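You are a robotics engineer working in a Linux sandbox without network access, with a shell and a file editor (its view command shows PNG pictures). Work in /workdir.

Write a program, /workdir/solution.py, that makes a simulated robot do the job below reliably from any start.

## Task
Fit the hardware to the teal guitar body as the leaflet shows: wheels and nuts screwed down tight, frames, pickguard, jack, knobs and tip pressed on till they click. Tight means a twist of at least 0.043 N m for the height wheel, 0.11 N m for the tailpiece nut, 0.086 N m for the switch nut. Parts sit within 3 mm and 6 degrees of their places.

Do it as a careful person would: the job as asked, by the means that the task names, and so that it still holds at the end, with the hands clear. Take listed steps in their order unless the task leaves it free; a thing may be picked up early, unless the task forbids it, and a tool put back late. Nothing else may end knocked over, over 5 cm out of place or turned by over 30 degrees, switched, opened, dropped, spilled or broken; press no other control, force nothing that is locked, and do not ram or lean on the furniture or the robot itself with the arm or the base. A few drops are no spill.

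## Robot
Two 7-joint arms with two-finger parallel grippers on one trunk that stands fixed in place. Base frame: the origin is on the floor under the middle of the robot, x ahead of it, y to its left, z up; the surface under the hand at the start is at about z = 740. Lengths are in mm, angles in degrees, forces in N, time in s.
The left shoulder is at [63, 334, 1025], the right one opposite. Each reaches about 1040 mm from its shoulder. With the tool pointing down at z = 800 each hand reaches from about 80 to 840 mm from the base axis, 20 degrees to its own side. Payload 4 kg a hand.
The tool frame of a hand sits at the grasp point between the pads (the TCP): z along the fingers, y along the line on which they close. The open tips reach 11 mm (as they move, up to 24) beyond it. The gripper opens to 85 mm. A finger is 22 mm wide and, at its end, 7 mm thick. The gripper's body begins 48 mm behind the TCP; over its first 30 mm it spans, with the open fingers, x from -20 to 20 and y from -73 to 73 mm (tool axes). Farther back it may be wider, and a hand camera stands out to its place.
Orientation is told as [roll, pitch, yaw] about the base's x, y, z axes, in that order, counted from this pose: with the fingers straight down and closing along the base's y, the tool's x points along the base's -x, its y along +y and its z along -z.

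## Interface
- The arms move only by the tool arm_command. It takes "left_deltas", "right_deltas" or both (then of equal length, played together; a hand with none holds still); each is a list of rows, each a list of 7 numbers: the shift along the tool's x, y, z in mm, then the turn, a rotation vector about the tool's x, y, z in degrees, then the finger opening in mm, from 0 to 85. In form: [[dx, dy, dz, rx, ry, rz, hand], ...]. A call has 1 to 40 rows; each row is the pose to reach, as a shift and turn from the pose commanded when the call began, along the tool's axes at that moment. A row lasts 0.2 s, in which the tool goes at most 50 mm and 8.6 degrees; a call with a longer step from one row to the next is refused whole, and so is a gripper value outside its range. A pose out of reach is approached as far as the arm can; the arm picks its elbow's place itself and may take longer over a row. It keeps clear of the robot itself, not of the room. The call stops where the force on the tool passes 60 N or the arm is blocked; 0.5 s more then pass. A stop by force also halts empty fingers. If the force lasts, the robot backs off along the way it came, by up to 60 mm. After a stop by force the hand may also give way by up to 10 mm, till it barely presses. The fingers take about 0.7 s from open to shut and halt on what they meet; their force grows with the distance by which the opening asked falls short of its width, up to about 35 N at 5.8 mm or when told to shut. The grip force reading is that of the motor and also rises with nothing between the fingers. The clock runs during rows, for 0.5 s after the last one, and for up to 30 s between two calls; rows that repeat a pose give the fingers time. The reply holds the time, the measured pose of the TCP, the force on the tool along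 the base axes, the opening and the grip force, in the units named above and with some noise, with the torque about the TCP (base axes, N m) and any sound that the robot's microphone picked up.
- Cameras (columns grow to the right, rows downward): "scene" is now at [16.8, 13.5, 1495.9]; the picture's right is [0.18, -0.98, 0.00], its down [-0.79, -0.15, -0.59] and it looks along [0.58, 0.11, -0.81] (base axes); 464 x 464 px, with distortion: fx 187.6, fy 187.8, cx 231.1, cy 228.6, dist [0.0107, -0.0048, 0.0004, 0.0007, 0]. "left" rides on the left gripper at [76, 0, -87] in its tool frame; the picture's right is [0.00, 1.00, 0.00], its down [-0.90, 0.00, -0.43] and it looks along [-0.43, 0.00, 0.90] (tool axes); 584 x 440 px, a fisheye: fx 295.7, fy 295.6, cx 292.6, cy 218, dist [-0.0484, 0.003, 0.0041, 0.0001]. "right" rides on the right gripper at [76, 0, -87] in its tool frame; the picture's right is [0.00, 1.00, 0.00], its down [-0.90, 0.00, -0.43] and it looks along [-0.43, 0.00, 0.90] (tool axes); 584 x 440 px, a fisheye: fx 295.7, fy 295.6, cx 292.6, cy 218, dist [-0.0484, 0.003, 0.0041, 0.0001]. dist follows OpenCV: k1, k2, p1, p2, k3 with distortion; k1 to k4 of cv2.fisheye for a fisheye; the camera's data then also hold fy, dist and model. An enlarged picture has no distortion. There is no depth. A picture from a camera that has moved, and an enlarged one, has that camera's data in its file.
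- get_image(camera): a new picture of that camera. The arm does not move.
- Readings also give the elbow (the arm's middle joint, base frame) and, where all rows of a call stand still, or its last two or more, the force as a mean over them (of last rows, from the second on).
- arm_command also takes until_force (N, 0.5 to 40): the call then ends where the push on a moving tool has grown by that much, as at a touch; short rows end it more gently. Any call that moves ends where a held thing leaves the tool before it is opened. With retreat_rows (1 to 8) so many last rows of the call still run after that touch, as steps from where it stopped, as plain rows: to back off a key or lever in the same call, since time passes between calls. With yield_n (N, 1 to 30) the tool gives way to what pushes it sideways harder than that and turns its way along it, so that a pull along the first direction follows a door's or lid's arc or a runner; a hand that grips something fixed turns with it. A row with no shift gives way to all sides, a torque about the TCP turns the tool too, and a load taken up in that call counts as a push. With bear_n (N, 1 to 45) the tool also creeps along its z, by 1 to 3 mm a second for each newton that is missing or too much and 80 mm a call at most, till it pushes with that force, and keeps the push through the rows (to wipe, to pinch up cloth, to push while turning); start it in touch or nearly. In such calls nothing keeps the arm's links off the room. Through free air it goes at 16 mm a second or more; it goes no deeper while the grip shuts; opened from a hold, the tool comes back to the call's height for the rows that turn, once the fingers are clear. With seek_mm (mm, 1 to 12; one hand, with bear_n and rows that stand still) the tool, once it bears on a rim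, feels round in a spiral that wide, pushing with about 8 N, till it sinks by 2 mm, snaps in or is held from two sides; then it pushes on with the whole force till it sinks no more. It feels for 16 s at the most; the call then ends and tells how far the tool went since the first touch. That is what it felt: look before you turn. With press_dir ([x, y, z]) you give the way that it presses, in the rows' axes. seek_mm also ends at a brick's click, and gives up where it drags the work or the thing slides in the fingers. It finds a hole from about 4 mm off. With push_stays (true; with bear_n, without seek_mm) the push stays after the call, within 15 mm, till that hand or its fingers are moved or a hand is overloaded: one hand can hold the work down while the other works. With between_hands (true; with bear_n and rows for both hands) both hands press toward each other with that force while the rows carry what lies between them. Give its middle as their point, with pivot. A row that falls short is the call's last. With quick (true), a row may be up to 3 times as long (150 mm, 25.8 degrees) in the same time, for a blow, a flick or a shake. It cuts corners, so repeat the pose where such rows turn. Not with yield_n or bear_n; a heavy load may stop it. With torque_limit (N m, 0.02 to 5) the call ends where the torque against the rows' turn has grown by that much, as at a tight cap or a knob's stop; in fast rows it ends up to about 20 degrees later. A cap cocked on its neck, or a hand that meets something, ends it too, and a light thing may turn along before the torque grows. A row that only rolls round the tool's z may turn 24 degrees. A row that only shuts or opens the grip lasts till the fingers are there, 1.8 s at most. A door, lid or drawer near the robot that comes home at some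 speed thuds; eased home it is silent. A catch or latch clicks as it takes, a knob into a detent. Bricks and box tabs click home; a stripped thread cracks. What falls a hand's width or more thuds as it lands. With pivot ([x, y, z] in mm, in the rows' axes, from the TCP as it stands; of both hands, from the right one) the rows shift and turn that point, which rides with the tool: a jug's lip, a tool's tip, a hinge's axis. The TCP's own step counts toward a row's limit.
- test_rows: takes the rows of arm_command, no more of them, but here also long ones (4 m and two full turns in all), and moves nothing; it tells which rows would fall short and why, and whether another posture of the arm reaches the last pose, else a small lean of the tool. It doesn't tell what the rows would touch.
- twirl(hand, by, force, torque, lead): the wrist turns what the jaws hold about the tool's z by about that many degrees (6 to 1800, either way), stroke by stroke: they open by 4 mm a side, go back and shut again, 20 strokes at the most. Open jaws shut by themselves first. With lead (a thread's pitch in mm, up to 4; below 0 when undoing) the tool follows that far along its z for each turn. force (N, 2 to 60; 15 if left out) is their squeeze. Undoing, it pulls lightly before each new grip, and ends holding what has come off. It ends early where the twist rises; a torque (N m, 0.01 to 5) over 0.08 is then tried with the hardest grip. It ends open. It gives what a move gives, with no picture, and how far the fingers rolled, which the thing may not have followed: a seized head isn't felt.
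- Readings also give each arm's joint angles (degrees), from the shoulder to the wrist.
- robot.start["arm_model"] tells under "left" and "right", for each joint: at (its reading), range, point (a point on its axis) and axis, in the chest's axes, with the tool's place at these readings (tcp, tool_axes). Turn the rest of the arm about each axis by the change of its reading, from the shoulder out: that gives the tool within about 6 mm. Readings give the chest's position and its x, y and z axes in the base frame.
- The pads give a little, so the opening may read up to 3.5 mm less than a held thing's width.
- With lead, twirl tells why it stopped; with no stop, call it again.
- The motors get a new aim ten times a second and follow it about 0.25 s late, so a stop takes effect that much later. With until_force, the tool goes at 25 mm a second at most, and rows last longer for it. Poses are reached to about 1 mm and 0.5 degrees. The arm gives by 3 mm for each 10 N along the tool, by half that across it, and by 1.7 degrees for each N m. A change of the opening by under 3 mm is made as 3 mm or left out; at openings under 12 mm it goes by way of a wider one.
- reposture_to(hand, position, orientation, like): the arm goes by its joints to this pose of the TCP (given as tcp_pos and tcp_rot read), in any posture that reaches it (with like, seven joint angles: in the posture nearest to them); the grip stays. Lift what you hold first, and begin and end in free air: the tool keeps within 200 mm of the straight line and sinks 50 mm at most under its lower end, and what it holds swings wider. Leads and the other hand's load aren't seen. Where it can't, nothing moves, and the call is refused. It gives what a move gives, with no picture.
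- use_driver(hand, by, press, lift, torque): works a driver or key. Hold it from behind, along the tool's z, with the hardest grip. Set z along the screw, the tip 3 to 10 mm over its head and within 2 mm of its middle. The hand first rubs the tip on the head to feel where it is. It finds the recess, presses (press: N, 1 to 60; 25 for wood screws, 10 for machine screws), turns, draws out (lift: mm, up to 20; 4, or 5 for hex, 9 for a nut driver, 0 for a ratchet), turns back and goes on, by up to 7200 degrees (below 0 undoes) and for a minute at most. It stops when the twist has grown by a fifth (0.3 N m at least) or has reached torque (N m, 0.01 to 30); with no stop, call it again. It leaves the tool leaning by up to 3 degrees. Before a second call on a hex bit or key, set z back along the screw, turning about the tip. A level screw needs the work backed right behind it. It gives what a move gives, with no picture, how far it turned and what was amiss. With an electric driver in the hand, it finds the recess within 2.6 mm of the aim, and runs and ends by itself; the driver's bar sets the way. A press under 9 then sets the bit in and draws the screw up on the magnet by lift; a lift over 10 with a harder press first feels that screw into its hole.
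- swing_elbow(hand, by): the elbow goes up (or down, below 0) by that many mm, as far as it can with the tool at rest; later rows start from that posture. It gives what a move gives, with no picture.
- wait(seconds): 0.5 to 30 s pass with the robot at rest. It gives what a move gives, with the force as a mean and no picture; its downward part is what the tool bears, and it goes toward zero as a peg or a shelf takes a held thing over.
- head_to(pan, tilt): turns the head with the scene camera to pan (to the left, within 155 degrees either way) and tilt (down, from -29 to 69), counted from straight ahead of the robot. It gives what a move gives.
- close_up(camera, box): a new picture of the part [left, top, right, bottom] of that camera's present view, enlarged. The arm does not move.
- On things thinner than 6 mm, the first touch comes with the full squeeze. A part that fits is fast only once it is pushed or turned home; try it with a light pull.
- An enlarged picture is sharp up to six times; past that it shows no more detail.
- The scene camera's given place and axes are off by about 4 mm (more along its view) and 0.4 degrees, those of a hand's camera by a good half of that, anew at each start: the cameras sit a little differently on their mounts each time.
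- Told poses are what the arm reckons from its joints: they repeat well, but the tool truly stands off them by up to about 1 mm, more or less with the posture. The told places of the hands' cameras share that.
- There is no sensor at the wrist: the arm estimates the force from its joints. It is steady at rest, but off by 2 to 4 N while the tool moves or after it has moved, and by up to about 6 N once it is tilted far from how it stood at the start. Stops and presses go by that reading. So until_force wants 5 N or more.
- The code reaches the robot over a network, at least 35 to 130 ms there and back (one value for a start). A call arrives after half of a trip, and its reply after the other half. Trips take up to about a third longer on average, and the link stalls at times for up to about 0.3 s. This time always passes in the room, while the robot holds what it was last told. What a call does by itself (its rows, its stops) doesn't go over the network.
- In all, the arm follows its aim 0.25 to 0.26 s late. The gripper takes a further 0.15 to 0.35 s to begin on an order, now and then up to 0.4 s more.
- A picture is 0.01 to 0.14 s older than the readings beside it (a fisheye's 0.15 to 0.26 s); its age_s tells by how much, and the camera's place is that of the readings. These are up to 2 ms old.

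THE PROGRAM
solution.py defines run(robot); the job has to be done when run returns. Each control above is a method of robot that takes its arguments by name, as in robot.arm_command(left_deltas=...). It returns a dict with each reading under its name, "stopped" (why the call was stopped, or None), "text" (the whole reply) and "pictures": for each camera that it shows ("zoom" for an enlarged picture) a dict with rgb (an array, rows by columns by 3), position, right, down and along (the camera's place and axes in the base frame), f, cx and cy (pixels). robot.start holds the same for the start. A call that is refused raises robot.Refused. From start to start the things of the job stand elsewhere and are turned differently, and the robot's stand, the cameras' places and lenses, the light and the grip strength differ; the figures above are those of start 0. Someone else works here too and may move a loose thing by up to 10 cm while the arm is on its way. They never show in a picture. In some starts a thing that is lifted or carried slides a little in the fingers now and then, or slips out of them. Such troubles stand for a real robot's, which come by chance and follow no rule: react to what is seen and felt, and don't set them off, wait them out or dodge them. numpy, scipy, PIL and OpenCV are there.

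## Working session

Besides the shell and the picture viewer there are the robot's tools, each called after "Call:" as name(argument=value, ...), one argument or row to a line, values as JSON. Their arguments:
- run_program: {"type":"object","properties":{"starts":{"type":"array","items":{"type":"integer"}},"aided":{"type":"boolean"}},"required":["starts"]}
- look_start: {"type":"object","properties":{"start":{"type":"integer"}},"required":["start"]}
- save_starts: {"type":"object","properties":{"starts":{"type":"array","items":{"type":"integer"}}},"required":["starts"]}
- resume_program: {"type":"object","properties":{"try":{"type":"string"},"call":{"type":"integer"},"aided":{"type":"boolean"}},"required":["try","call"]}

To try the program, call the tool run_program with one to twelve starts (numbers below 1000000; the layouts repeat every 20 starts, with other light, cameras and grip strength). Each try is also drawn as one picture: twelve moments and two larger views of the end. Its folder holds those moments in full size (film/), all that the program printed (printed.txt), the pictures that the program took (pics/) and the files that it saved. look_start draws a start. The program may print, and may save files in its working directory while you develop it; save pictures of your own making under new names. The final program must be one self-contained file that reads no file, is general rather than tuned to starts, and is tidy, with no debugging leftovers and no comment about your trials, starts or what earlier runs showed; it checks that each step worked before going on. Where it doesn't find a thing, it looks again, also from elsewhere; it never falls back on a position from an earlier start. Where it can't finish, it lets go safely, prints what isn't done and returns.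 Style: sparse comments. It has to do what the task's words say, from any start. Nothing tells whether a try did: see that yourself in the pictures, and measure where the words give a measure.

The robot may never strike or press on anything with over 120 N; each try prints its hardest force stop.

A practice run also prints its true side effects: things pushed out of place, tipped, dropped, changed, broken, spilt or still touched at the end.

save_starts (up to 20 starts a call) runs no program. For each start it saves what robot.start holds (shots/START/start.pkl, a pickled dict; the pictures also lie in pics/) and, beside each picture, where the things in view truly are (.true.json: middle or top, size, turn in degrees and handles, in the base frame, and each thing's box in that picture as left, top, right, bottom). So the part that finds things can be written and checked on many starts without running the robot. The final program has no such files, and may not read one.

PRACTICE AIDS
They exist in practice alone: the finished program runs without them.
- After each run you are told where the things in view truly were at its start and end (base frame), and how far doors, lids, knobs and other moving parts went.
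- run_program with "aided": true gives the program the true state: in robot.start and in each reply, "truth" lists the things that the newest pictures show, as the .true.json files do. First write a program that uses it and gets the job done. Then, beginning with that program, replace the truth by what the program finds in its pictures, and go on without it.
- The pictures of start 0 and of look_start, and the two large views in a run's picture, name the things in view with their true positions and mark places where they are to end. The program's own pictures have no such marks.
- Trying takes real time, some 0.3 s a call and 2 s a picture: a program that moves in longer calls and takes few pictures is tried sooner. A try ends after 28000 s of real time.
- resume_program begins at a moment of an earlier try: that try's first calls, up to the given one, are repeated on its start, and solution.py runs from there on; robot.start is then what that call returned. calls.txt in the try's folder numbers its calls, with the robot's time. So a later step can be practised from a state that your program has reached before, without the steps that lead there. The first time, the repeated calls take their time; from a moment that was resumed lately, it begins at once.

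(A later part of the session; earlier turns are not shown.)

View /workdir/pics/t.png

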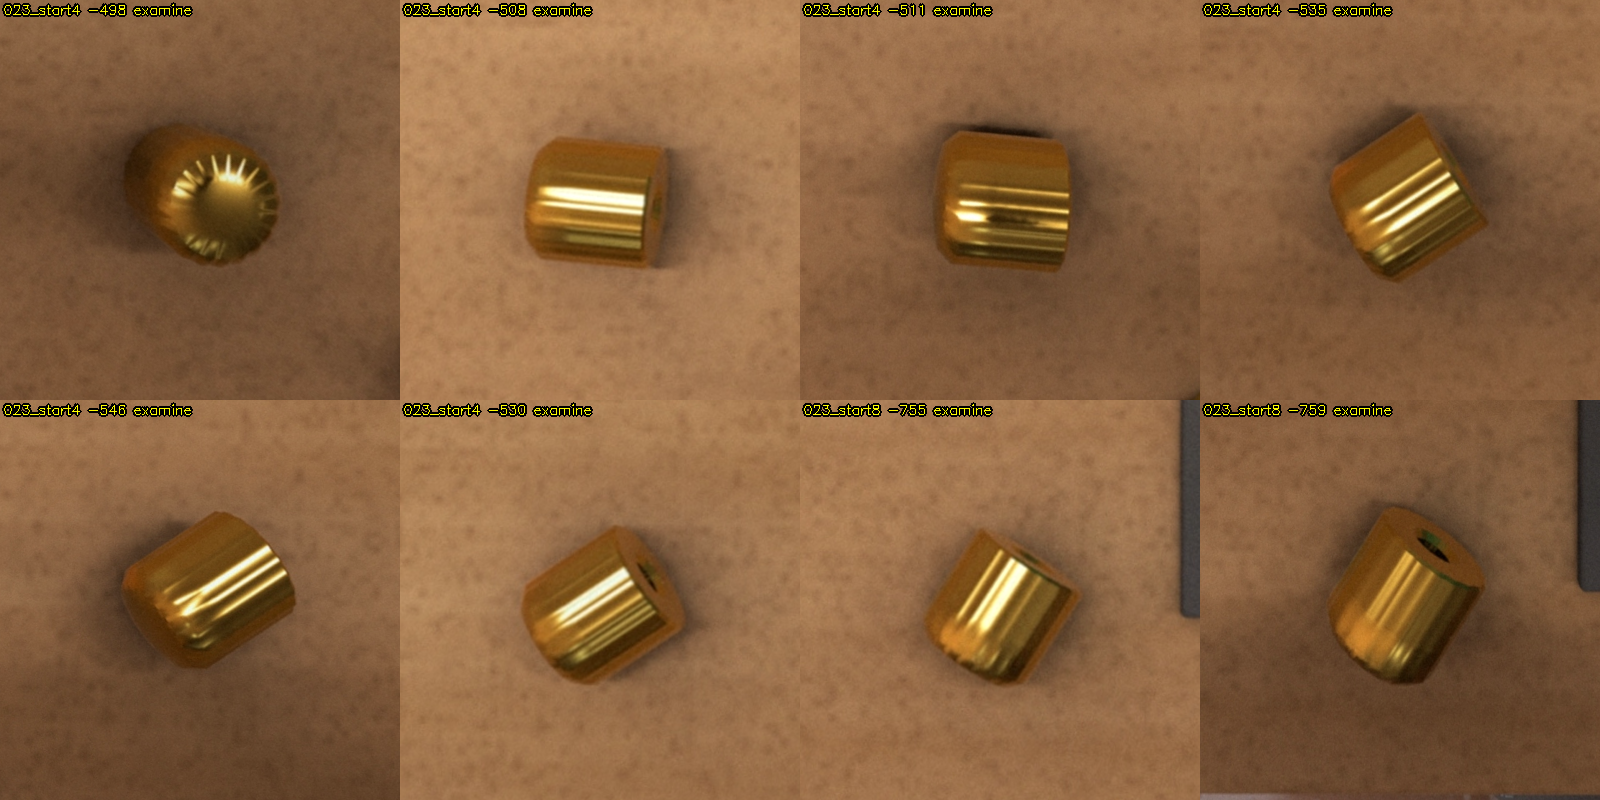

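```bash
cd /workdir/dev; awk '/^  #412 /,/^  #430 /' ../runs/023_start8/log.txt | sed 's/  */ /g' | cut -c1-200; awk '/^  #742 /,/^  #752 /' ../runs/023_start8/log.txt | sed 's/  */ /g' | cut -c1-200| tail -5;  awk '/^  #806 /,/^  #818 /' ../runs/023_start8/log.txt | sed 's/  */ /g' | cut -c1-200; ls ../runs/023_start8; grep -c "held thing left" ../runs/*/log.txt | grep -v ":0"
```

```text
 #412 891.1 r wait seconds=0.5 > 548.5 -104.5 871.4 | -0.2 0.0 179.9 F -0.4 2.7 -0.6 Mz -0.23 w 52.8 0.1 q7 -22.5 ez 1347
 LOOK 413 inspect picme:0.77
 TRUTH [('black pickup', [0.4, -136.6, 1.1], [-12.0, 13.0], 0, -90.0), ('pickup frame', [-0.6, -136.6, 4.1], [0.0, 8.0], 0, -90.0)]
> complete jack@(75.0, 128.0) [1163s]
> pick right jack[ 367.3 -466. 740. ] jack@(75.0, 128.0) [1163s]
 #414 896.6 r 19r w28 > 375.8 -453.2 851.7 | 0.0 8.7 60.0 F 1.1 1.8 1.1 Mz -0.11 w 28.1 0.0 q7 -86.2 ez 1397
 #415 897.7 r wait seconds=0.5 > 375.9 -453.2 851.7 | 0.0 8.7 60.1 F 1.3 1.7 0.9 Mz -0.13 w 28.1 0.0 q7 -86.1 ez 1397
 LOOK 416 examine jacck:0.72 heiel:0.63 fit 0.70 [ 367.08 -465.41 740. ] [ 0. -0. -0.] tone [-0.86 0.2 0.14]
 EXAM jack[ 367.3 -466. 740. ] -> jack[ 367.1 -465.4 740. ]
 #417 899.1 r 3r w28 > 370.6 -458.7 802.9 | 0.2 8.9 60.1 F 1.3 1.0 1.2 Mz -0.19 w 28.1 0.2 q7 -80.8 ez 1374
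 #418 901.1 r 7r w28 until_force=9 > 369.2 -462.3 778.6 | 0.2 8.9 60.0 F 0.4 1.0 -0.3 Mz -0.13 w 28.1 0.1 q7 -78.2 ez 1361
 #419 902.6 r 2r w0 > 369.5 -462.2 779.0 | 0.2 8.9 60.0 F 0.4 1.7 0.4 Mz -0.12 w 15.5 37.0 q7 -78.2 ez 1361
 #420 903.8 r 3r w0 > 369.1 -461.8 790.6 | 0.2 8.9 60.0 F 1.0 2.6 0.1 Mz -0.21 w 15.5 37.0 q7 -79.1 ez 1368
> insert right jack@(75.0, 128.0) [1175s]
 #421 905.4 r 35r w0 > 435.2 -428.2 811.8 | 1.7 7.2 77.8 F 0.3 1.3 0.1 Mz -0.2 w 0.0 30.0 q7 -73.8 ez 1368 stopped in row 6 (right hand): the held thing left the tool
!! insert Setback('the jack slipped from the fingers')
> seek [ 433.68 -431.1 783.71] [1178s]
 #422 909.6 r 17r w85 > 389.3 -422.1 975.8 | 2.2 7.6 -179.9 F -1.0 1.5 -1.1 Mz -0.08 w 85.1 0.1 q7 17.4 ez 1445
> scout right [ 433.68 -431.1 740. ] 150 150 0.33 [1182s]
 #423 910.7 r wait seconds=0.5 > 389.3 -422.1 975.7 | 2.2 7.5 -179.9 F -1.0 1.4 -1.0 Mz -0.06 w 85.1 0.1 q7 17.4 ez 1444
 LOOK 425 examine swiut:0.74 taiut:0.71 fit 0.00 [ 275.34 -276.78 740. ] [0. 0. 0.] tone [0.12 0.14 0.11]
 EXAM jack[ 285. -282.4 740. ] -> switch nut[ 275.3 -276.8 740. ]
 LOOK 426 examine swiip:0.38 heiel:0.32
 EXAM jack[ 384.9 -447.9 740. ] -> None
 LOOK 427 examine swiip:0.25 swing:0.23
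 EXAM jack[ 335.2 -322. 740. ] -> None
> sweep 0 0 0.33 [1188s]
 #428 913.3 r 5r w85 > 422.0 -363.4 1024.2 | 0.9 8.1 -179.7 F 0.2 2.1 0.3 Mz -0.09 w 85.1 0.0 q7 6.6 ez 1445
> scout right [ 463.78 -367.46 739.9 ] 150 200 0.33 [1190s]
 #429 914.3 r wait seconds=0.5 > 421.9 -363.5 1024.3 | 0.8 8.2 -179.7 F 0.1 2.0 0.1 Mz -0.09 w 85.1 0.0 q7 6.7 ez 1445
 LOOK 431 examine heiel:0.27 swing:0.24
 EXAM jack[ 336.2 -280.7 740. ] -> None
 #432 917.5 r 10r w85 > 722.0 -365.7 1024.7 | 0.3 7.9 -179.8 F 0.4 2.1 -0.3 Mz -0.22 w 85.1 0.1 q7 6.5 ez 1313
> scout right [ 763.78 -367.27 739.91] 150 200 0.33 [1196s]
 #433 918.6 r wait seconds=0.5 > 721.9 -365.8 1025.0 | 0.3 7.9 -179.8 F 0.6 2.1 -0.4 Mz -0.21 w 85.1 0.1 q7 6.5 ez 1313
 #435 922.0 r 12r w85 > 690.9 -3.8 1019.0 | -7.5 14.2 179.3 F 1.0 1.3 -1.1 Mz -0.14 w 85.1 0.1 q7 -24.2 ez 1309
> scout right [763.53 32.73 739.89] 150 200 0.33 [1201s]
 #436 923.1 r wait seconds=0.5 > 690.9 -4.2 1019.4 | -7.5 14.2 179.3 F 1.0 1.4 -1.3 Mz -0.15 w 85.1 0.2 q7 -24.1 ez 1309
 LOOK 438 examine swiip:0.54 heiel:0.39
 EXAM jack[837.4 136.7 740. ] -> None
 #439 926.5 r 10r w85 > 431.8 4.7 1027.7 | -5.3 6.1 179.8 F 0.9 2.3 0.1 Mz -0.16 w 85.1 0.0 q7 -38.4 ez 1416
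> scout right [463.53 32.54 739.88] 150 200 0.33 [1207s]
 #440 927.6 r wait seconds=0.5 > 432.1 4.8 1027.6 | -5.3 6.1 179.8 F 0.9 2.1 0.1 Mz -0.14 w 85.1 0.1 q7 -38.4 ez 1416
 #442 933.2 r 23r w85 > 258.9 -679.0 1023.5 | 0.1 -0.2 30.0 F 1.3 -1.6 -1.9 Mz -0.12 w 85.1 0.0 q7 -69.6 ez 1418
 #443 939.4 l 23r w85 > 423.1 423.3 1023.7 | -2.1 7.6 179.9 F -0.1 2.1 -1.0 Mz -0.02 w 85.1 0.0 q7 39.6 ez 1425
> scout left [463.28 432.54 739.87] 150 200 0.33 [1222s]
 #444 940.5 l wait seconds=0.5 > 423.1 423.3 1023.6 | -2.1 7.6 179.9 F -0.1 1.9 -1.1 Mz -0.02 w 85.1 0.1 q7 39.6 ez 1425
 #446 943.6 l 10r w85 > 722.4 427.1 1024.0 | -1.3 7.7 180.0 F -2.6 -0.5 -1.3 Mz -0.12 w 85.1 0.0 q7 25.4 ez 1268
> scout left [763.28 432.73 739.88] 150 200 0.33 [1227s]
 #447 944.7 l wait seconds=0.5 > 722.3 427.1 1024.2 | -1.3 7.8 -180.0 F -2.5 -0.5 -1.3 Mz -0.12 w 85.1 0.1 q7 25.4 ez 1268
> sweep -40 -50 0.33 [1230s]
 #449 950.4 l 23r w85 > 260.1 680.2 1025.3 | 0.1 0.1 -29.9 F 1.1 0.1 -0.6 Mz -0.03 w 85.1 0.0 q7 -41.7 ez 1321
 #450 955.6 r 23r w85 > 383.3 -408.6 1025.8 | 2.1 7.9 -179.8 F 0.4 2.1 0.6 Mz -0.35 w 85.1 0.0 q7 13.2 ez 1446
> scout right [ 423.81 -417.48 739.9 ] 150 200 0.33 [1241s]
 #451 956.6 r wait seconds=0.5 > 383.4 -408.7 1025.7 | 2.1 7.9 -179.8 F 0.5 2.3 0.8 Mz -0.35 w 85.1 0.0 q7 13.2 ez 1446
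 LOOK 453 examine swiip:0.41 taiut:0.31
 EXAM jack[ 388.6 -444.5 740. ] -> None
 #454 959.8 r 10r w85 > 683.1 -412.9 1024.5 | 1.1 7.7 179.9 F 0.5 2.0 0.3 Mz -0.16 w 85.1 0.2 q7 15.9 ez 1341
> scout right [ 723.81 -417.29 739.91] 150 200 0.33 [1248s]
 #455 960.8 r wait seconds=0.5 > 682.8 -412.9 1024.9 | 1.1 7.7 180.0 F 0.5 2.1 0.4 Mz -0.16 w 85.1 0.0 q7 15.9 ez 1341
 #457 964.3 r 12r w85 > 685.5 -34.7 1025.8 | -3.6 7.4 179.7 F 0.9 1.6 0.2 Mz -0.15 w 85.1 0.0 q7 -20.4 ez 1273
> scout right [723.56 -17.29 739.89] 150 200 0.33 [1254s]
 #458 965.3 r wait seconds=0.5 > 685.6 -35.0 1026.0 | -3.6 7.5 179.7 F 0.6 1.8 0.0 Mz -0.15 w 85.1 0.0 q7 -20.4 ez 1273
 LOOK 460 examine swiip:0.52 taiut:0.36
 EXAM jack[834.3 141.9 740. ] -> None
 #461 968.9 r 11r w85 > 391.2 -43.7 1027.3 | -5.3 6.1 179.6 F -0.2 2.1 -0.7 Mz -0.14 w 85.1 0.1 q7 -34.5 ez 1433
> scout right [423.56 -17.48 739.88] 150 200 0.33 [1261s]
 #462 969.9 r wait seconds=0.5 > 391.5 -43.7 1027.1 | -5.3 6.1 179.6 F 0.0 1.9 -0.6 Mz -0.13 w 85.1 0.0 q7 -34.5 ez 1433
 #464 975.6 r 23r w85 > 259.7 -680.2 1024.3 | 0.1 0.0 29.8 F 1.8 0.0 0.2 Mz -0.07 w 85.1 0.0 q7 -63.7 ez 1405
 #465 980.8 l 23r w85 > 382.5 377.5 1023.8 | -1.4 7.9 179.7 F -0.3 0.0 -1.1 Mz -0.03 w 85.1 0.0 q7 40.5 ez 1418
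> scout left [423.31 382.52 739.87] 150 200 0.33 [1274s]
 #466 981.9 l wait seconds=0.5 > 382.5 377.5 1023.8 | -1.4 7.9 179.7 F -0.2 -0.1 -1.1 Mz -0.05 w 85.1 0.0 q7 40.5 ez 1418
 #468 984.9 l 10r w85 > 681.2 379.9 1022.9 | -0.6 7.8 179.9 F -0.6 -0.8 -0.5 Mz -0.07 w 85.1 0.0 q7 29.0 ez 1298
> scout left [723.31 382.71 739.88] 150 200 0.33 [1281s]
 #469 986.0 l wait seconds=0.5 > 681.1 380.0 1023.2 | -0.6 7.9 179.9 F -0.6 -0.9 -0.6 Mz -0.05 w 85.1 0.0 q7 29.0 ez 1299
> sweep 50 60 0.33 [1283s]
 #471 991.6 l 23r w85 > 260.0 680.0 1025.6 | 0.1 -0.1 -30.2 F 1.8 -1.0 -0.9 Mz 0.13 w 85.1 0.1 q7 -40.0 ez 1314
 #472 996.8 r 23r w85 > 471.6 -309.3 1025.3 | -0.4 7.9 180.0 F 1.1 1.2 -0.6 Mz -0.2 w 85.1 0.1 q7 3.7 ez 1438
> scout right [ 513.74 -307.42 739.9 ] 150 200 0.33 [1294s]
 #473 997.9 r wait seconds=0.5 > 471.6 -309.3 1025.2 | -0.4 7.9 180.0 F 1.2 1.1 -0.7 Mz -0.19 w 85.1 0.0 q7 3.7 ez 1438
 #475 1000.6 r 9r w85 > 732.8 -309.6 1016.5 | -0.4 16.1 -179.9 F 0.1 1.7 -0.2 Mz -0.13 w 85.1 0.1 q7 9.0 ez 1337
> scout right [ 813.74 -307.24 739.91] 150 200 0.33 [1299s]
 #476 1001.7 r wait seconds=0.5 > 732.8 -309.6 1016.5 | -0.4 16.1 -180.0 F 0.2 1.7 -0.3 Mz -0.14 w 85.1 0.0 q7 9.0 ez 1337
 #478 1005.2 r 12r w85 > 707.2 33.1 1014.7 | -12.2 20.7 177.8 F 0.4 2.0 -1.2 Mz -0.14 w 85.1 0.0 q7 -19.1 ez 1311
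> scout right [813.49 92.76 739.89] 150 200 0.33 [1304s]
 #479 1006.3 r wait seconds=0.5 > 707.3 32.9 1015.0 | -12.2 20.8 177.8 F 0.4 2.0 -0.8 Mz -0.12 w 85.1 0.0 q7 -19.1 ez 1311
 LOOK 481 examine swiip:0.64 taiut:0.47
 EXAM jack[942.6 156.6 740. ] -> None
 #482 1009.4 r 9r w85 > 482.3 65.1 1027.9 | -5.5 6.0 180.0 F 1.0 1.0 -1.0 Mz -0.15 w 85.1 0.2 q7 -32.0 ez 1375
> scout right [513.49 92.58 739.88] 150 200 0.33 [1311s]
 #483 1010.5 r wait seconds=0.5 > 482.4 65.2 1027.6 | -5.5 6.0 180.0 F 0.8 1.0 -1.1 Mz -0.15 w 85.1 0.1 q7 -32.0 ez 1375
 #485 1016.9 r 27r w85 > 259.9 -680.0 1023.7 | -0.1 0.2 30.0 F 0.3 1.6 -0.9 Mz -0.09 w 85.1 0.1 q7 -62.4 ez 1402
 #486 1022.0 l 23r w85 > 474.5 479.7 1025.1 | -2.7 7.8 179.8 F -1.3 0.3 -2.7 Mz -0.02 w 85.1 0.1 q7 48.8 ez 1404
> scout left [513.25 492.58 739.87] 150 200 0.33 [1327s]
 #487 1023.1 l wait seconds=0.5 > 474.5 479.8 1025.0 | -2.7 7.8 179.8 F -1.1 0.2 -2.7 Mz -0.03 w 85.1 0.0 q7 48.8 ez 1404
 #489 1025.8 l 9r w85 > 734.7 476.1 1016.6 | -3.5 15.5 179.5 F -1.0 -0.5 -0.1 Mz 0.02 w 85.1 0.0 q7 33.7 ez 1285
> scout left [813.25 492.76 739.88] 150 200 0.33 [1333s]
 #490 1026.9 l wait seconds=0.5 > 734.6 476.2 1016.9 | -3.5 15.5 179.5 F -1.0 -0.5 -0.1 Mz 0.03 w 85.1 0.0 q7 33.8 ez 1285
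> sweep 0 0 0.33 [1337s]
 #492 1032.6 l 23r w85 > 260.0 679.6 1024.3 | -0.2 0.0 -30.1 F 1.8 -1.5 -0.5 Mz 0.03 w 85.1 0.0 q7 -42.3 ez 1325
 #493 1037.8 r 23r w85 > 421.7 -363.5 1025.1 | 0.7 7.9 -179.8 F -0.3 2.3 -0.9 Mz -0.08 w 85.1 0.0 q7 8.7 ez 1445
> scout right [ 463.78 -367.46 739.9 ] 150 200 0.33 [1350s]
 #494 1038.8 r wait seconds=0.5 > 421.7 -363.8 1024.9 | 0.7 7.8 -179.9 F -0.3 2.3 -0.7 Mz -0.08 w 85.1 0.1 q7 8.7 ez 1445
 LOOK 496 examine heiel:0.27 swing:0.27
 EXAM jack[ 336.2 -277.6 740. ] -> None
 LOOK 497 examine swiip:0.37 taiut:0.32
 EXAM jack[ 388.3 -443.5 740. ] -> None
 #498 1042.2 r 10r w85 > 722.1 -365.7 1024.1 | 0.3 8.0 -179.9 F 1.4 2.1 0.0 Mz -0.18 w 85.1 0.1 q7 12.9 ez 1305
> scout right [ 763.78 -367.27 739.91] 150 200 0.33 [1357s]
 #499 1043.3 r wait seconds=0.5 > 722.0 -365.9 1024.3 | 0.3 8.0 -179.9 F 1.3 2.0 -0.1 Mz -0.17 w 85.1 0.1 q7 12.9 ez 1306
 #501 1046.7 r 12r w85 > 691.2 -4.1 1020.4 | -7.6 14.3 179.2 F 0.7 2.7 -0.6 Mz -0.28 w 85.1 0.0 q7 -16.7 ez 1300
> scout right [763.53 32.73 739.89] 150 200 0.33 [1362s]
 #502 1047.8 r wait seconds=0.5 > 691.1 -3.8 1020.3 | -7.6 14.2 179.2 F 0.6 2.8 -0.7 Mz -0.27 w 85.1 0.0 q7 -16.6 ez 1300
 LOOK 504 examine swiip:0.55 heiel:0.40
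 EXAM jack[835.9 136.7 740. ] -> None
 #505 1051.0 r 10r w85 > 431.6 5.6 1027.2 | -5.3 6.0 179.5 F 1.7 1.7 -0.7 Mz -0.17 w 85.1 0.1 q7 -29.6 ez 1410
> scout right [463.53 32.54 739.88] 150 200 0.33 [1367s]
 #506 1052.1 r wait seconds=0.5 > 431.8 5.7 1027.1 | -5.3 5.9 179.5 F 1.5 1.4 -0.9 Mz -0.16 w 85.1 0.0 q7 -29.5 ez 1410
 #508 1057.8 r 23r w85 > 259.6 -679.7 1024.2 | 0.1 -0.3 29.8 F -0.5 1.6 0.0 Mz -0.12 w 85.1 0.0 q7 -58.8 ez 1393
 #509 1062.9 l 23r w85 > 423.5 423.6 1025.0 | -2.1 7.7 179.9 F -0.4 0.8 -2.4 Mz 0.07 w 85.1 0.0 q7 36.9 ez 1429
> scout left [463.28 432.54 739.87] 150 200 0.33 [1377s]
 #510 1064.0 l wait seconds=0.5 > 423.4 423.7 1024.9 | -2.1 7.7 180.0 F -0.6 0.7 -2.5 Mz 0.07 w 85.1 0.0 q7 36.9 ez 1429
 LOOK 512 examine knoob:0.26 swing:0.24
 EXAM jack[334.2 319.3 740. ] -> None
 #513 1067.2 l 10r w85 > 721.7 428.4 1024.0 | -1.2 7.8 -180.0 F -1.6 -1.8 -0.6 Mz 0.04 w 85.1 0.1 q7 25.3 ez 1271
> scout left [763.28 432.73 739.88] 150 200 0.33 [1382s]
 #514 1068.3 l wait seconds=0.5 > 721.6 428.4 1024.3 | -1.2 7.9 -180.0 F -1.5 -1.9 -0.6 Mz 0.05 w 85.1 0.1 q7 25.4 ez 1271
> sweep -40 -50 0.33 [1384s]
 #516 1073.9 l 23r w85 > 260.2 679.4 1024.7 | 0.0 0.0 -30.1 F -0.1 -0.9 -2.0 Mz -0.06 w 85.1 0.0 q7 -42.4 ez 1326
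 #517 1079.1 r 23r w85 > 382.8 -408.2 1025.1 | 1.9 7.8 -180.0 F 0.3 2.8 -0.3 Mz -0.19 w 85.1 0.1 q7 12.0 ez 1445
> scout right [ 423.81 -417.48 739.9 ] 150 200 0.33 [1391s]
 #518 1080.2 r wait seconds=0.5 > 382.8 -408.2 1025.0 | 1.9 7.8 -180.0 F 0.4 2.9 -0.4 Mz -0.19 w 85.1 0.1 q7 12.0 ez 1445
 #520 1083.3 r 10r w85 > 682.2 -412.1 1023.6 | 1.0 8.0 -180.0 F -1.0 2.2 0.0 Mz -0.04 w 85.1 0.0 q7 23.1 ez 1329
> scout right [ 723.81 -417.29 739.91] 150 200 0.33 [1396s]
 #521 1084.4 r wait seconds=0.5 > 681.9 -412.2 1023.9 | 1.1 8.0 -180.0 F -1.1 2.7 0.2 Mz -0.05 w 85.1 0.1 q7 23.1 ez 1330
 #523 1087.9 r 12r w85 > 684.9 -34.0 1026.4 | -3.6 7.2 179.8 F 0.9 1.5 -1.0 Mz -0.24 w 85.1 0.0 q7 -17.0 ez 1265
> scout right [723.56 -17.29 739.89] 150 200 0.33 [1402s]
 #524 1089.0 r wait seconds=0.5 > 685.1 -34.5 1026.5 | -3.6 7.3 179.8 F 0.9 1.6 -1.4 Mz -0.26 w 85.1 0.0 q7 -17.0 ez 1265
 LOOK 526 examine swiip:0.52 heiel:0.36
 EXAM jack[834.3 141.9 740. ] -> None
 #527 1092.7 r 11r w85 > 391.2 -44.4 1027.0 | -5.1 6.1 179.6 F 1.3 1.8 -0.7 Mz -0.2 w 85.1 0.1 q7 -26.4 ez 1428
> scout right [423.56 -17.48 739.88] 150 200 0.33 [1409s]
 #528 1093.7 r wait seconds=0.5 > 391.5 -44.3 1026.9 | -5.1 6.1 179.6 F 1.2 1.6 -0.9 Mz -0.21 w 85.1 0.1 q7 -26.4 ez 1428
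 #530 1099.4 r 23r w85 > 260.3 -680.3 1025.3 | 0.1 -0.1 30.1 F 0.3 2.1 -1.2 Mz -0.19 w 85.1 0.1 q7 -54.8 ez 1380
 #531 1104.6 l 23r w85 > 382.6 378.0 1023.8 | -1.3 8.1 -179.8 F 0.1 -0.3 -0.9 Mz -0.13 w 85.1 0.0 q7 38.9 ez 1421
> scout left [423.31 382.52 739.87] 150 200 0.33 [1420s]
 #532 1105.7 l wait seconds=0.5 > 382.6 378.0 1023.9 | -1.3 8.1 -179.8 F 0.1 -0.3 -0.8 Mz -0.14 w 85.1 0.0 q7 38.8 ez 1421
 #534 1108.8 l 10r w85 > 681.4 380.3 1023.9 | -0.8 8.1 -179.8 F -1.0 -0.8 -1.7 Mz -0.05 w 85.1 0.1 q7 28.7 ez 1300
> scout left [723.31 382.71 739.88] 150 200 0.33 [1425s]
 #535 1109.8 l wait seconds=0.5 > 681.4 380.2 1023.9 | -0.8 8.2 -179.8 F -0.9 -0.8 -1.9 Mz -0.04 w 85.1 0.1 q7 28.7 ez 1300
> sweep 50 60 0.33 [1427s]
 #537 1115.5 l 23r w85 > 260.8 679.6 1025.3 | 0.0 0.2 -30.1 F 0.6 -0.5 -1.5 Mz 0.0 w 85.1 0.1 q7 -40.2 ez 1313
 #538 1120.7 r 23r w85 > 472.1 -309.3 1024.1 | -0.4 8.0 -179.9 F -0.8 2.6 0.1 Mz -0.16 w 85.1 0.0 q7 9.2 ez 1435
> scout right [ 513.74 -307.42 739.9 ] 150 200 0.33 [1435s]
 #539 1121.8 r wait seconds=0.5 > 472.1 -309.4 1024.1 | -0.4 8.0 -180.0 F -0.8 2.4 0.1 Mz -0.16 w 85.1 0.1 q7 9.2 ez 1435
 #541 1124.6 r 9r w85 > 732.9 -309.4 1016.5 | -0.6 15.9 179.9 F -0.3 1.3 -0.2 Mz -0.2 w 85.1 0.1 q7 14.2 ez 1326
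> scout right [ 813.74 -307.24 739.91] 150 200 0.33 [1440s]
 #542 1125.7 r wait seconds=0.5 > 732.7 -309.6 1016.7 | -0.6 15.9 179.9 F -0.3 1.3 -0.2 Mz -0.18 w 85.1 0.0 q7 14.2 ez 1326
 #544 1129.1 r 12r w85 > 706.9 33.4 1013.9 | -12.3 20.6 177.7 F 0.2 1.9 -0.7 Mz -0.14 w 85.1 0.1 q7 -13.9 ez 1300
> scout right [813.49 92.76 739.89] 150 200 0.33 [1444s]
 #545 1130.2 r wait seconds=0.5 > 707.0 33.1 1014.3 | -12.4 20.6 177.6 F 0.2 1.8 -0.6 Mz -0.14 w 85.1 0.1 q7 -13.9 ez 1300
 LOOK 547 examine swiip:0.64 taiut:0.48 fit 0.27 [945.5 159.6 740. ] [-0. -0. 0.] tone [-0.21 0.09 0.11]
 EXAM jack[938. 155. 740.] -> tailpiece nut[945.5 159.6 740. ]
 LOOK 548 examine swiip:0.62 taiut:0.45
 EXAM jack[931.9 153.5 740. ] -> None
 #549 1133.4 r 9r w85 > 482.8 64.3 1027.9 | -5.5 6.0 179.5 F 0.6 3.7 0.4 Mz -0.13 w 85.1 0.0 q7 -25.5 ez 1364
> scout right [513.49 92.58 739.88] 150 200 0.33 [1449s]
 #550 1134.5 r wait seconds=0.5 > 482.5 64.4 1027.7 | -5.5 6.0 179.5 F 0.8 3.6 0.0 Mz -0.12 w 85.1 0.0 q7 -25.5 ez 1364
 #552 1140.9 r 27r w85 > 260.6 -680.2 1024.7 | -0.1 -0.1 30.1 F 1.1 2.8 -0.1 Mz -0.11 w 85.1 0.1 q7 -54.7 ez 1380
 #553 1146.1 l 23r w85 > 474.1 479.9 1025.1 | -2.6 7.6 179.9 F -1.1 -0.3 -0.2 Mz -0.03 w 85.1 0.0 q7 48.3 ez 1405
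> scout left [513.25 492.58 739.87] 150 200 0.33 [1462s]
 #554 1147.2 l wait seconds=0.5 > 474.0 479.9 1025.1 | -2.7 7.6 179.9 F -1.0 -0.4 -0.1 Mz -0.02 w 85.1 0.0 q7 48.2 ez 1405
 #556 1150.0 l 9r w85 > 734.3 476.4 1016.7 | -3.5 15.5 179.4 F -0.6 -0.8 -1.5 Mz -0.06 w 85.1 0.1 q7 33.8 ez 1286
> scout left [813.25 492.76 739.88] 150 200 0.33 [1467s]
 #557 1151.1 l wait seconds=0.5 > 734.2 476.5 1016.8 | -3.5 15.5 179.3 F -0.6 -0.9 -1.6 Mz -0.07 w 85.1 0.1 q7 33.9 ez 1286
< truncated lines 176-483 >
...where it had been seen')
SKIPPED knob@(-103.0, 141.5) Traceback (most recent call last):
 File "solution.py", line 1455, in w
 try: r=f(self,*a,**k)
 ~^^^^^^^^^^^^^
 File "solution.py", line 1145, in pick
 raise Setback(f"the {kind.name} was not where it had been seen")
<run_path>.Setback: the knob was not where it had been seen

 #778 1504.6 l 23r w85 > 259.8 679.6 1024.6 | -0.1 -0.1 -30.0 F 0.7 -0.7 -0.9 Mz -0.07 w 85.1 0.0 q7 -51.9 ez 1370
> complete switch ring@(88.0, -147.0) [1910s]
> pick right switch ring[ 742.8 -409.7 752. ] switch ring@(88.0, -147.0) [1911s]
 #779 1509.9 r 20r w45 > 742.8 -408.9 849.8 | -0.1 0.1 119.8 F 0.5 2.6 -0.2 Mz -0.06 w 45.2 0.0 q7 -38.1 ez 1180
 #780 1511.0 r wait seconds=0.5 > 742.8 -409.4 849.7 | -0.1 0.1 119.7 F 0.2 2.7 -0.4 Mz -0.05 w 45.2 0.1 q7 -38.2 ez 1180
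 LOOK 781 examine swing:0.81 swiip:0.52 fit 0.60 [ 742.06 -409.86 752. ] [0. 0. 0.] tone [0.5 0.11 0.19]
 EXAM switch ring[ 742.8 -409.7 752. ] -> switch ring[ 742.1 -409.9 752. ]
 #782 1512.5 r 4r w45 > 742.4 -409.4 796.7 | -0.2 0.1 119.8 F 1.5 0.1 -0.7 Mz -0.07 w 45.2 0.0 q7 -36.4 ez 1161
 #783 1514.3 r 6r w45 until_force=9 > 742.0 -410.1 772.6 | -0.1 0.0 119.8 F 0.7 0.7 -1.2 Mz 0.01 w 45.2 0.1 q7 -35.9 ez 1150
 #784 1516.2 r 2r w0 > 742.1 -410.1 773.0 | -0.1 0.1 120.2 F 0.4 1.3 -0.1 Mz -0.01 w 33.3 37.2 q7 -35.5 ez 1150
 #785 1517.4 r 3r w0 > 742.0 -410.4 785.4 | -0.1 0.1 120.2 F 0.8 1.5 -1.4 Mz -0.05 w 33.3 36.4 q7 -35.8 ez 1157
> insert right switch ring@(88.0, -147.0) [1918s]
 #786 1521.4 r 17r w0 > 622.9 -108.2 852.7 | -0.2 0.1 149.9 F 1.0 1.4 -1.6 Mz -0.03 w 33.3 36.6 q7 -26.9 ez 1257
 #787 1522.5 r wait seconds=0.5 > 622.9 -108.2 852.8 | -0.2 0.1 149.8 F 0.8 1.3 -1.4 Mz -0.03 w 33.3 37.2 q7 -26.9 ez 1257
 LOOK 788 sight_site other:0.48 fit 0.32 [547.95 32.37 786.99] [-0. -0. 0.38]
 LOCAL [ 0.11 0.08 -0. ] [ 0. -0. -0.]
 #789 1524.1 r 2r w0 > 636.8 -114.5 852.3 | -0.2 0.1 150.3 F 2.2 2.0 -0.3 Mz -0.08 w 33.3 36.8 q7 -26.5 ez 1250
 #790 1525.2 r wait seconds=0.5 > 636.8 -114.4 852.4 | -0.2 0.1 150.3 F 2.3 1.9 -0.3 Mz -0.09 w 33.3 36.9 q7 -26.5 ez 1250
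 LOOK 791 sight_load other:0.65 other:0.60 fit 0.67 [ 637.13 -114.55 852.13] [ 2.28 -0.88 150.29]
 HELD [ 0.59 -0.03 -21.24] [ 2.15 -1.09 -120.19]
 #792 1526.9 r 3r w0 > 636.7 -114.3 836.4 | -0.3 1.8 150.3 F 1.4 2.6 -0.5 Mz -0.03 w 33.3 37.4 q7 -26.1 ez 1247
 #793 1530.9 r 22r w0 until_force=7 > 637.1 -113.9 818.2 | -0.2 1.7 150.3 F 0.7 2.6 1.4 Mz -0.06 w 33.3 37.0 q7 -25.7 ez 1239 stopped in row 17 (right hand): TOUCH
 FELT switch_ring right -0.11 -0.31 9.95 7.0
 #794 1532.1 r 3r w0 > 637.4 -114.0 836.7 | -0.3 1.7 150.3 F 1.2 1.5 -0.6 Mz -0.07 w 33.3 36.7 q7 -26.4 ez 1248
 #795 1533.1 r 2r w0 > 637.1 -114.2 836.4 | -0.1 2.4 150.3 F 1.3 0.9 -0.2 Mz -0.06 w 33.3 37.1 q7 -26.6 ez 1249
 #796 1537.3 r 22r w0 until_force=7 > 636.2 -114.0 817.0 | -0.1 2.4 150.3 F 0.2 3.4 -0.4 Mz -0.11 w 33.3 36.7 q7 -26.2 ez 1241 stopped in row 18 (right hand): TOUCH
 FELT switch_ring right 0.36 0.26 8.75 5.8
 #797 1538.7 r 4r w0 > 637.0 -113.8 838.0 | 0.0 2.1 150.3 F 1.3 2.5 -0.2 Mz -0.05 w 33.3 36.9 q7 -27.0 ez 1249
 #798 1539.7 r 2r w0 > 637.1 -113.9 836.5 | 0.0 2.1 150.4 F 0.9 3.3 -0.6 Mz -0.04 w 33.3 36.5 q7 -27.0 ez 1249
 #799 1544.9 r 22r w0 until_force=7 > 636.3 -114.3 810.7 | 0.0 2.1 150.4 F 0.4 3.0 0.9 Mz -0.17 w 33.3 36.4 q7 -26.3 ez 1239 stopped in row 22 (right hand): TOUCH
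 FELT switch_ring right 0.24 0.51 2.45 -0.5
 #800 1546.2 r 2r w40 > 636.3 -114.2 810.7 | 0.0 2.1 150.4 F 0.5 3.0 0.8 Mz -0.16 w 40.3 0.1 q7 -26.3 ez 1239
 FOOT [ 87.65 -147.15 2.45] [-0.15 -0. 29.82]
 #801 1547.8 r 5r w40 > 636.7 -114.0 872.3 | 0.0 2.1 150.3 F 0.7 2.7 -0.2 Mz -0.19 w 40.3 0.1 q7 -28.7 ez 1265
 #802 1548.9 r wait seconds=0.5 > 636.6 -113.9 872.0 | 0.0 2.1 150.4 F 0.3 2.6 -0.4 Mz -0.19 w 40.3 0.0 q7 -28.7 ez 1265
 LOOK 803 inspect swing:0.75
 TRUTH [('switch ring', [88.2, -146.9, 1.0], [0.0, 2.0], 0, -35.0)]
> complete switch nut@(88.0, -147.0) [1954s]
> pick right switch nut[ 736.1 -476.7 740. ] switch nut@(88.0, -147.0) [1955s]
 #804 1553.1 r 12r w31 > 737.3 -476.2 838.3 | 0.0 -0.2 120.5 F 0.7 2.4 0.3 Mz -0.12 w 31.4 0.1 q7 -33.8 ez 1173
 #805 1554.2 r wait seconds=0.5 > 737.3 -475.8 838.3 | 0.0 -0.2 120.5 F 0.5 2.5 0.7 Mz -0.11 w 31.4 0.0 q7 -33.8 ez 1173
 LOOK 806 examine swiut:0.78 knoob:0.66 fit 0.53 [ 735.28 -475.87 740. ] [-0. -0. -0.] tone [ 0.95 -0.02 0.03]
 EXAM switch nut[ 736.1 -476.7 740. ] -> switch nut[ 735.3 -475.9 740. ]
 #807 1555.6 r 3r w31 > 735.4 -475.6 789.5 | 0.0 -0.3 120.0 F 0.5 1.9 0.0 Mz -0.11 w 31.4 0.1 q7 -31.8 ez 1154
 #808 1557.6 r 7r w31 until_force=9 > 735.4 -475.7 764.9 | 0.0 -0.3 120.0 F 0.8 1.8 0.7 Mz -0.09 w 31.4 0.0 q7 -31.6 ez 1142
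 #809 1558.9 r 2r w0 > 735.5 -475.6 765.3 | 0.0 -0.2 120.0 F 1.1 1.9 0.7 Mz -0.09 w 19.5 36.9 q7 -31.6 ez 1143
 #810 1560.1 r 3r w0 > 735.8 -475.7 777.9 | 0.0 -0.3 120.0 F 0.1 3.5 -0.1 Mz -0.12 w 19.5 36.9 q7 -31.9 ez 1149
> insert right switch nut@(88.0, -147.0) [1961s]
 #811 1564.4 r 18r w0 > 635.7 -113.8 856.7 | 0.0 -0.2 150.6 F 1.8 3.9 -0.2 Mz -0.11 w 19.5 36.4 q7 -27.6 ez 1255
 #812 1565.5 r wait seconds=0.5 > 635.8 -114.0 856.4 | 0.0 -0.2 150.6 F 1.5 3.9 -0.1 Mz -0.11 w 19.5 37.1 q7 -27.6 ez 1255
 LOOK 813 sight_site other:0.44
 #814 1569.7 r 14r w0 > 504.5 16.5 964.2 | -4.9 6.3 -179.8 F 1.2 3.4 0.0 Mz -0.12 w 19.5 36.8 q7 -15.7 ez 1358
 #815 1570.8 r wait seconds=0.5 > 504.4 16.6 963.8 | -4.8 6.3 -179.8 F 1.4 3.3 -0.2 Mz -0.11 w 19.5 36.4 q7 -15.7 ez 1358
 LOOK 816 overlook_body other:0.64 fit 0.69 [549.94 32.31 786.99] [-0. -0. -0.08]
!! insert Setback('the body was not where it had been seen')
> insert right switch nut@(88.0, -147.0) [1975s]
 #817 1578.6 r 14r w0 > 638.2 -115.2 855.7 | 0.1 0.0 165.2 F -1.7 1.9 -0.6 Mz -0.02 w 19.5 36.7 q7 -14.5 ez 1259
 #818 1579.7 r wait seconds=0.5 > 638.1 -114.9 856.0 | 0.0 0.0 165.2 F -1.7 1.9 -0.6 Mz -0.02 w 19.5 36.8 q7 -14.5 ez 1260
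 LOOK 819 sight_site other:0.47 fit 0.42 [549.19 32.84 786.99] [-0. -0. -0.13]
 LOCAL [-0.04 0.02 0. ] [ 0. -0. 0.]
 #820 1581.3 r 2r w0 > 637.3 -113.8 856.0 | 0.0 0.0 164.7 F -0.5 2.0 -0.8 Mz 0.06 w 19.5 36.6 q7 -15.1 ez 1260
 #821 1582.4 r wait seconds=0.5 > 637.2 -113.9 855.9 | 0.0 0.0 164.7 F -0.3 2.1 -0.8 Mz 0.06 w 19.5 36.8 q7 -15.1 ez 1260
 LOOK 822 sight_load other:0.77 other:0.76 fit 0.62 [ 636.69 -113.76 855.9 ] [ -0.02 -0. 164.68]
 HELD [ 0.3 0. -25.3] [ -0.22 0.13 -120.02]
 #823 1584.1 r 3r w0 > 636.4 -114.1 839.8 | 0.1 0.0 164.7 F -0.3 1.9 0.9 Mz -0.18 w 19.5 37.1 q7 -14.6 ez 1254
 #824 1587.9 r 18r w0 until_force=7 > 636.4 -114.6 820.2 | 0.0 0.0 164.7 F -0.1 3.7 -1.8 Mz -0.1 w 19.5 36.9 q7 -13.6 ez 1245 stopped in row 16 (right hand): TOUCH
 FELT switch_nut right 0.68 0.35 7.91 0.1
 #825 1589.3 r 2r w26 > 637.5 -114.5 820.2 | 0.1 -0.5 164.7 F -0.4 1.6 -0.8 Mz -0.08 w 26.4 0.0 q7 -13.8 ez 1243
 FOOT [ 88.1 -147.02 7.92] [ 0.1 0.29 44.82]
> screw right switch nut@(88.0, -147.0) [1995s]
 #826 1593.4 r 18r w26 > 638.1 -114.8 839.5 | -0.1 0.1 -83.1 F 1.1 1.3 0.3 Mz -0.05 w 26.4 0.1 q7 85.9 ez 1278
 #827 1595.4 r 7r w26 until_force=9 > 637.2 -114.1 814.4 | -0.2 0.1 -83.2 F -0.2 2.9 0.5 Mz -0.12 w 26.4 0.0 q7 86.0 ez 1269
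 #828 1596.5 r 2r w26 quick=True > 637.2 -114.5 813.7 | -0.2 0.0 -60.1 F 1.8 1.7 -0.4 Mz -0.13 w 26.4 0.0 q7 99.8 ez 1272
 #829 1611.7 r 40r w26 quick=True > 636.9 -113.8 815.3 | 0.1 -0.1 -60.0 F 0.9 0.2 0.3 Mz -0.1 w 26.4 0.1 q7 73.3 ez 1219
 #830 1626.9 r 40r w26 quick=True > 636.9 -114.3 814.6 | -0.2 0.1 -60.2 F 1.4 2.7 -0.8 Mz 0.02 w 26.4 0.1 q7 72.7 ez 1213
 #831 1641.9 r 40r w26 quick=True > 637.1 -114.8 814.5 | -0.4 0.0 -59.9 F 0.1 3.7 0.1 Mz -0.09 w 25.7 0.1 q7 72.2 ez 1207
 #832 1656.8 r 40r w26 quick=True > 637.4 -114.0 815.0 | 0.0 0.0 -60.0 F 0.0 2.5 -0.8 Mz -0.13 w 25.7 0.0 q7 71.6 ez 1206
 #833 1671.8 r 40r w26 quick=True > 636.5 -114.1 814.5 | 0.0 0.1 -60.1 F 1.1 0.5 -0.5 Mz -0.08 w 25.7 0.2 q7 70.6 ez 1202
 #834 1673.6 r 4r w0 > 636.5 -114.5 814.7 | 0.0 0.1 -70.0 F 1.9 2.3 -0.4 Mz -0.06 w 19.1 37.2 q7 61.5 ez 1207
 #835 1675.0 r 2r w26 > 636.5 -114.5 814.7 | 0.0 0.1 -70.0 F 2.0 2.1 -0.5 Mz -0.05 w 26.4 0.0 q7 61.5 ez 1207
 TWIST -0.01
 #836 1676.9 r 4r w0 > 636.5 -114.5 814.7 | 0.0 0.2 -80.0 F 0.9 1.3 0.2 Mz -0.11 w 19.1 36.9 q7 52.4 ez 1212
 #837 1678.3 r 2r w26 > 636.5 -114.6 814.7 | 0.0 0.2 -80.0 F 0.7 1.2 0.3 Mz -0.12 w 26.4 0.1 q7 52.4 ez 1212
 TWIST 0.01
 #838 1680.1 r 4r w0 > 636.5 -114.6 814.7 | 0.0 0.2 -90.2 F -0.1 0.8 -1.5 Mz -0.1 w 19.1 36.9 q7 43.1 ez 1217
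 #839 1681.4 r 2r w26 > 636.5 -114.6 814.7 | 0.0 0.2 -90.2 F 0.1 1.3 -1.5 Mz -0.08 w 26.4 0.0 q7 43.1 ez 1217
 TWIST -0.02
 #840 1683.4 r 4r w0 > 636.5 -114.5 814.7 | 0.0 0.2 -100.1 F 0.2 1.0 -2.2 Mz -0.04 w 19.1 37.0 q7 33.4 ez 1219
 #841 1684.8 r 2r w26 > 636.5 -114.5 814.7 | 0.0 0.2 -100.1 F -0.1 1.1 -2.1 Mz -0.01 w 26.4 0.0 q7 33.4 ez 1219
 TWIST -0.03
 #842 1686.1 r 2r w26 quick=True > 637.2 -114.2 814.3 | -0.1 0.2 -60.1 F 0.8 1.8 0.6 Mz -0.07 w 26.4 0.0 q7 67.9 ez 1178
 #843 1693.3 r 20r w26 quick=True > 637.4 -114.4 814.9 | 0.0 -0.1 -60.1 F -0.4 2.1 1.5 Mz -0.16 w 26.4 0.0 q7 69.2 ez 1191
 #844 1695.2 r 4r w0 > 636.5 -114.3 814.7 | -0.2 -0.1 -69.8 F -0.1 2.5 0.0 Mz 0.27 w 19.5 36.7 q7 59.6 ez 1192
 #845 1696.6 r 2r w26 > 636.5 -114.3 814.8 | -0.2 -0.1 -70.4 F 0.5 2.9 -0.7 Mz 0.03 w 26.4 0.0 q7 59.0 ez 1192
 TWIST 0.24
 #846 1698.4 r 4r w0 > 636.4 -113.8 814.8 | -0.2 -0.1 -80.0 F 1.3 0.6 -0.3 Mz 0.01 w 20.1 37.0 q7 50.1 ez 1197
 #847 1699.8 r 2r w26 > 636.5 -113.8 814.8 | -0.2 -0.1 -80.1 F 0.4 0.3 -0.3 Mz -0.14 w 26.1 0.1 q7 50.0 ez 1197
 TWIST 0.149
 #848 1701.5 r 4r w0 > 636.6 -113.9 814.7 | -0.3 -0.1 -90.1 F -0.3 1.0 -0.6 Mz -0.18 w 19.5 37.1 q7 41.0 ez 1201
 #849 1702.9 r 2r w26 > 636.6 -113.9 814.7 | -0.3 -0.1 -90.1 F 0.4 1.6 -1.2 Mz -0.25 w 25.7 0.1 q7 40.9 ez 1202
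 TWIST 0.071
 #850 1704.7 r 4r w0 > 636.7 -114.2 814.8 | -0.3 0.0 -99.9 F 1.2 0.7 0.7 Mz 0.19 w 19.5 36.8 q7 32.0 ez 1206
 #851 1706.1 r 2r w26 > 636.7 -114.2 814.8 | -0.3 0.0 -100.0 F 0.7 0.7 0.4 Mz -0.05 w 26.4 0.0 q7 31.9 ez 1206
 TWIST 0.24
 #852 1707.4 r 4r w26 > 637.2 -114.0 872.0 | -0.3 0.0 -100.0 F 0.9 2.1 -1.4 Mz -0.05 w 26.4 0.0 q7 33.9 ez 1230
 #853 1708.5 r wait seconds=0.5 > 637.2 -114.2 871.8 | -0.3 0.0 -100.0 F 1.0 2.1 -1.2 Mz -0.04 w 26.4 0.2 q7 33.9 ez 1230
 LOOK 854 inspect swiut:0.68
 TRUTH [('switch ring', [88.1, -147.6, 1.0], [0.0, 2.0], 0, -28.0)]
> complete switch tip@(88.0, -147.0) [2243s]
> pick right switch tip[ 551.4 -447.6 740. ] switch tip@(88.0, -147.0) [2243s]
 #855 1712.2 r 12r w23 > 550.7 -447.6 843.9 | -0.2 0.0 -134.9 F -0.3 1.7 0.7 Mz -0.12 w 23.8 0.0 q7 23.3 ez 1292
 #856 1713.3 r wait seconds=0.5 > 550.8 -447.6 843.9 | -0.2 0.0 -134.9 F -0.4 1.8 0.9 Mz -0.1 w 23.8 0.1 q7 23.3 ez 1292
 LOOK 857 examine swiip:0.65 heiel:0.32 fit 0.78 [ 551.01 -446.76 740. ] [-0. -0. -0.] tone [-0.41 0.71 0.99]
 EXAM switch tip[ 551.4 -447.6 740. ] -> switch tip[ 551. -446.8 740. ]
 #858 1714.8 r 3r w23 > 551.0 -446.3 794.3 | -0.2 0.0 -134.9 F 0.6 2.7 -0.2 Mz -0.02 w 23.8 0.0 q7 20.0 ez 1267
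 #859 1716.8 r 7r w23 until_force=9 > 551.0 -446.5 768.9 | -0.3 -0.1 -134.9 F 0.8 1.6 0.8 Mz -0.13 w 23.8 0.1 q7 18.8 ez 1255
 #860 1718.3 r 2r w0 > 551.0 -446.5 769.0 | -0.3 -0.1 -134.9 F 0.4 1.6 0.8 Mz -0.12 w 10.9 36.7 q7 18.8 ez 1255
 #861 1719.5 r 3r w0 > 551.4 -446.3 781.7 | -0.2 -0.1 -134.9 F 1.1 2.9 -1.2 Mz -0.17 w 10.9 37.2 q7 19.6 ez 1262
> insert right switch tip@(88.0, -147.0) [2255s]
 #862 1723.8 r 18r w0 > 637.5 -114.4 859.5 | -0.1 -0.2 -105.4 F 1.0 0.7 0.1 Mz -0.15 w 10.9 37.0 q7 28.4 ez 1228
 #863 1724.9 r wait seconds=0.5 > 637.5 -114.3 859.5 | -0.1 -0.2 -105.4 F 0.8 0.8 0.0 Mz -0.14 w 10.9 36.9 q7 28.4 ez 1228
 LOOK 864 sight_site other:0.60 fit 0.55 [548.63 32.55 786.93] [-0. -0. -0.08]
 LOCAL [-0.12 0.21 -0. ] [ 0. -0. 0.]
 #865 1726.4 r 2r w0 > 637.5 -114.3 859.5 | -0.1 -0.2 -105.4 F 1.0 0.7 0.1 Mz -0.15 w 10.9 36.7 q7 28.4 ez 1228
 #866 1727.5 r wait seconds=0.5 > 637.5 -114.3 859.5 | -0.1 -0.2 -105.4 F 0.9 0.7 0.1 Mz -0.13 w 10.9 36.3 q7 28.4 ez 1228
 LOOK 867 sight_load other:0.68 other:0.67 fit 0.65 [ 637.41 -115.06 859.49] [ -0.33 -0.09 -105.4 ]
 HELD [ 0.92 0.11 -29.01] [ 0.18 -0.33 134.9 ]
 #868 1729.2 r 3r w0 > 636.7 -114.5 843.8 | -0.2 -0.2 -105.4 F 0.7 1.5 -0.6 Mz -0.08 w 10.9 37.0 q7 27.2 ez 1219
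 #869 1732.3 r 10r w0 until_force=7 > 636.5 -114.2 835.4 | -0.1 -0.2 -105.4 F 3.0 1.7 -0.4 Mz -0.02 w 10.9 36.8 q7 26.9 ez 1216 stopped in row 10 (right hand): TOUCH
 FELT switch_tip right 0.64 0.03 19.46 -0.1
 #870 1733.7 r 2r w18 > 636.5 -114.3 835.3 | -0.1 -0.2 -104.9 F 1.8 2.1 -0.4 Mz -0.03 w 18.2 0.1 q7 27.4 ez 1216
 FOOT [ 87.75 -147.52 19.36] [-0.25 -0.08 30.09]
> press right switch tip@(88.0, -147.0) [2290s]
 #871 1734.8 r 3r w18 > 636.9 -114.0 856.5 | -0.1 -0.2 -104.9 F -0.1 1.7 -2.0 Mz -0.12 w 18.2 0.0 q7 28.3 ez 1226
 #872 1735.8 r 2r w0 > 636.8 -114.6 853.5 | -0.3 0.3 -105.4 F 0.6 1.8 0.1 Mz -0.1 w 0.0 29.7 q7 27.9 ez 1225
 #873 1741.2 r 26r w0 until_force=30 > 639.6 -113.3 842.9 | 0.6 0.3 -105.4 F 1.2 2.3 2.9 Mz -0.07 w 0.0 30.0 q7 27.4 ez 1223 heard: snap stopped in row 24 (right hand): TOUCH
 #874 1742.4 r 3r w0 > 636.4 -114.9 851.5 | 0.2 0.2 -105.4 F 1.1 1.7 0.0 Mz -0.17 w 0.0 29.5 q7 27.8 ez 1228
 #875 1743.4 r 2r w18 > 636.5 -114.4 871.4 | -0.3 0.1 -105.4 F 0.4 2.8 -0.3 Mz -0.09 w 18.2 0.0 q7 29.0 ez 1235
 #876 1744.5 r wait seconds=0.5 > 636.6 -114.4 871.3 | -0.3 0.1 -105.4 F 0.4 3.0 -0.3 Mz -0.1 w 18.2 0.1 q7 29.0 ez 1235
 LOOK 877 inspect swiip:0.70
 TRUTH [('switch ring', [88.5, -147.2, 1.1], [0.0, 2.0], 0, -28.0)]
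 #878 1749.4 r 21r w18 > 443.3 -599.7 982.8 | -0.2 0.0 99.4 F 1.2 1.4 -0.3 Mz -0.09 w 18.2 0.0 q7 -57.9 ez 1398
 #879 1752.2 r 11r w18 > 260.2 -679.8 1025.2 | -0.1 0.4 30.1 F 1.4 2.1 -0.5 Mz -0.1 w 18.2 0.1 q7 -93.2 ez 1432
END OK
real 2325.1327719688416 fitted 18 missing []
> insert left knob@(-103.0, 141.5) [1873s]
 #751 1469.3 l 10r w0 > 408.2 240.7 818.1 | -0.2 -3.0 143.8 F -1.6 -0.2 -4.2 Mz 0.02 w 0.0 29.1 q7 65.1 ez 1347 stopped in row 5 (left hand): the held thing left the tool
!! insert Setback('the knob slipped from the fingers')
> seek [407.38 241.4 799.49] [1874s]
 #752 1471.8 l 8r w85 > 363.8 250.3 975.2 | 1.9 7.9 180.0 F 0.8 -1.0 -0.7 Mz 0.02 w 84.8 0.0 q7 21.9 ez 1415
calls.txt
film
film.png
log.txt
looks.pkl
pics
printed.txt
sheet0.jpg
sheet1.jpg
sheet2.jpg
sheet3.jpg
sheet4.jpg
sheet5.jpg
sheet6.jpg
sheet7.jpg
sheet8.jpg
sheet9.jpg
solution.py
state102.pkl
state135.pkl
state168.pkl
state202.pkl
state250.pkl
state298.pkl
state319.pkl
state338.pkl
state364.pkl
state390.pkl
state413.pkl
state624.pkl
state659.pkl
state682.pkl
state714.pkl
state743.pkl
state778.pkl
state803.pkl
state83.pkl
state854.pkl
state879.pkl
../runs/020_start0/log.txt:2
../runs/020_start1/log.txt:2
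../runs/020_start15/log.txt:2
../runs/020_start2/log.txt:2
../runs/020_start7/log.txt:2
../runs/020_start9/log.txt:2
../runs/021_start2/log.txt:2
../runs/021_start9/log.txt:2
../runs/023_start4/log.txt:2
../runs/023_start8/log.txt:2
```

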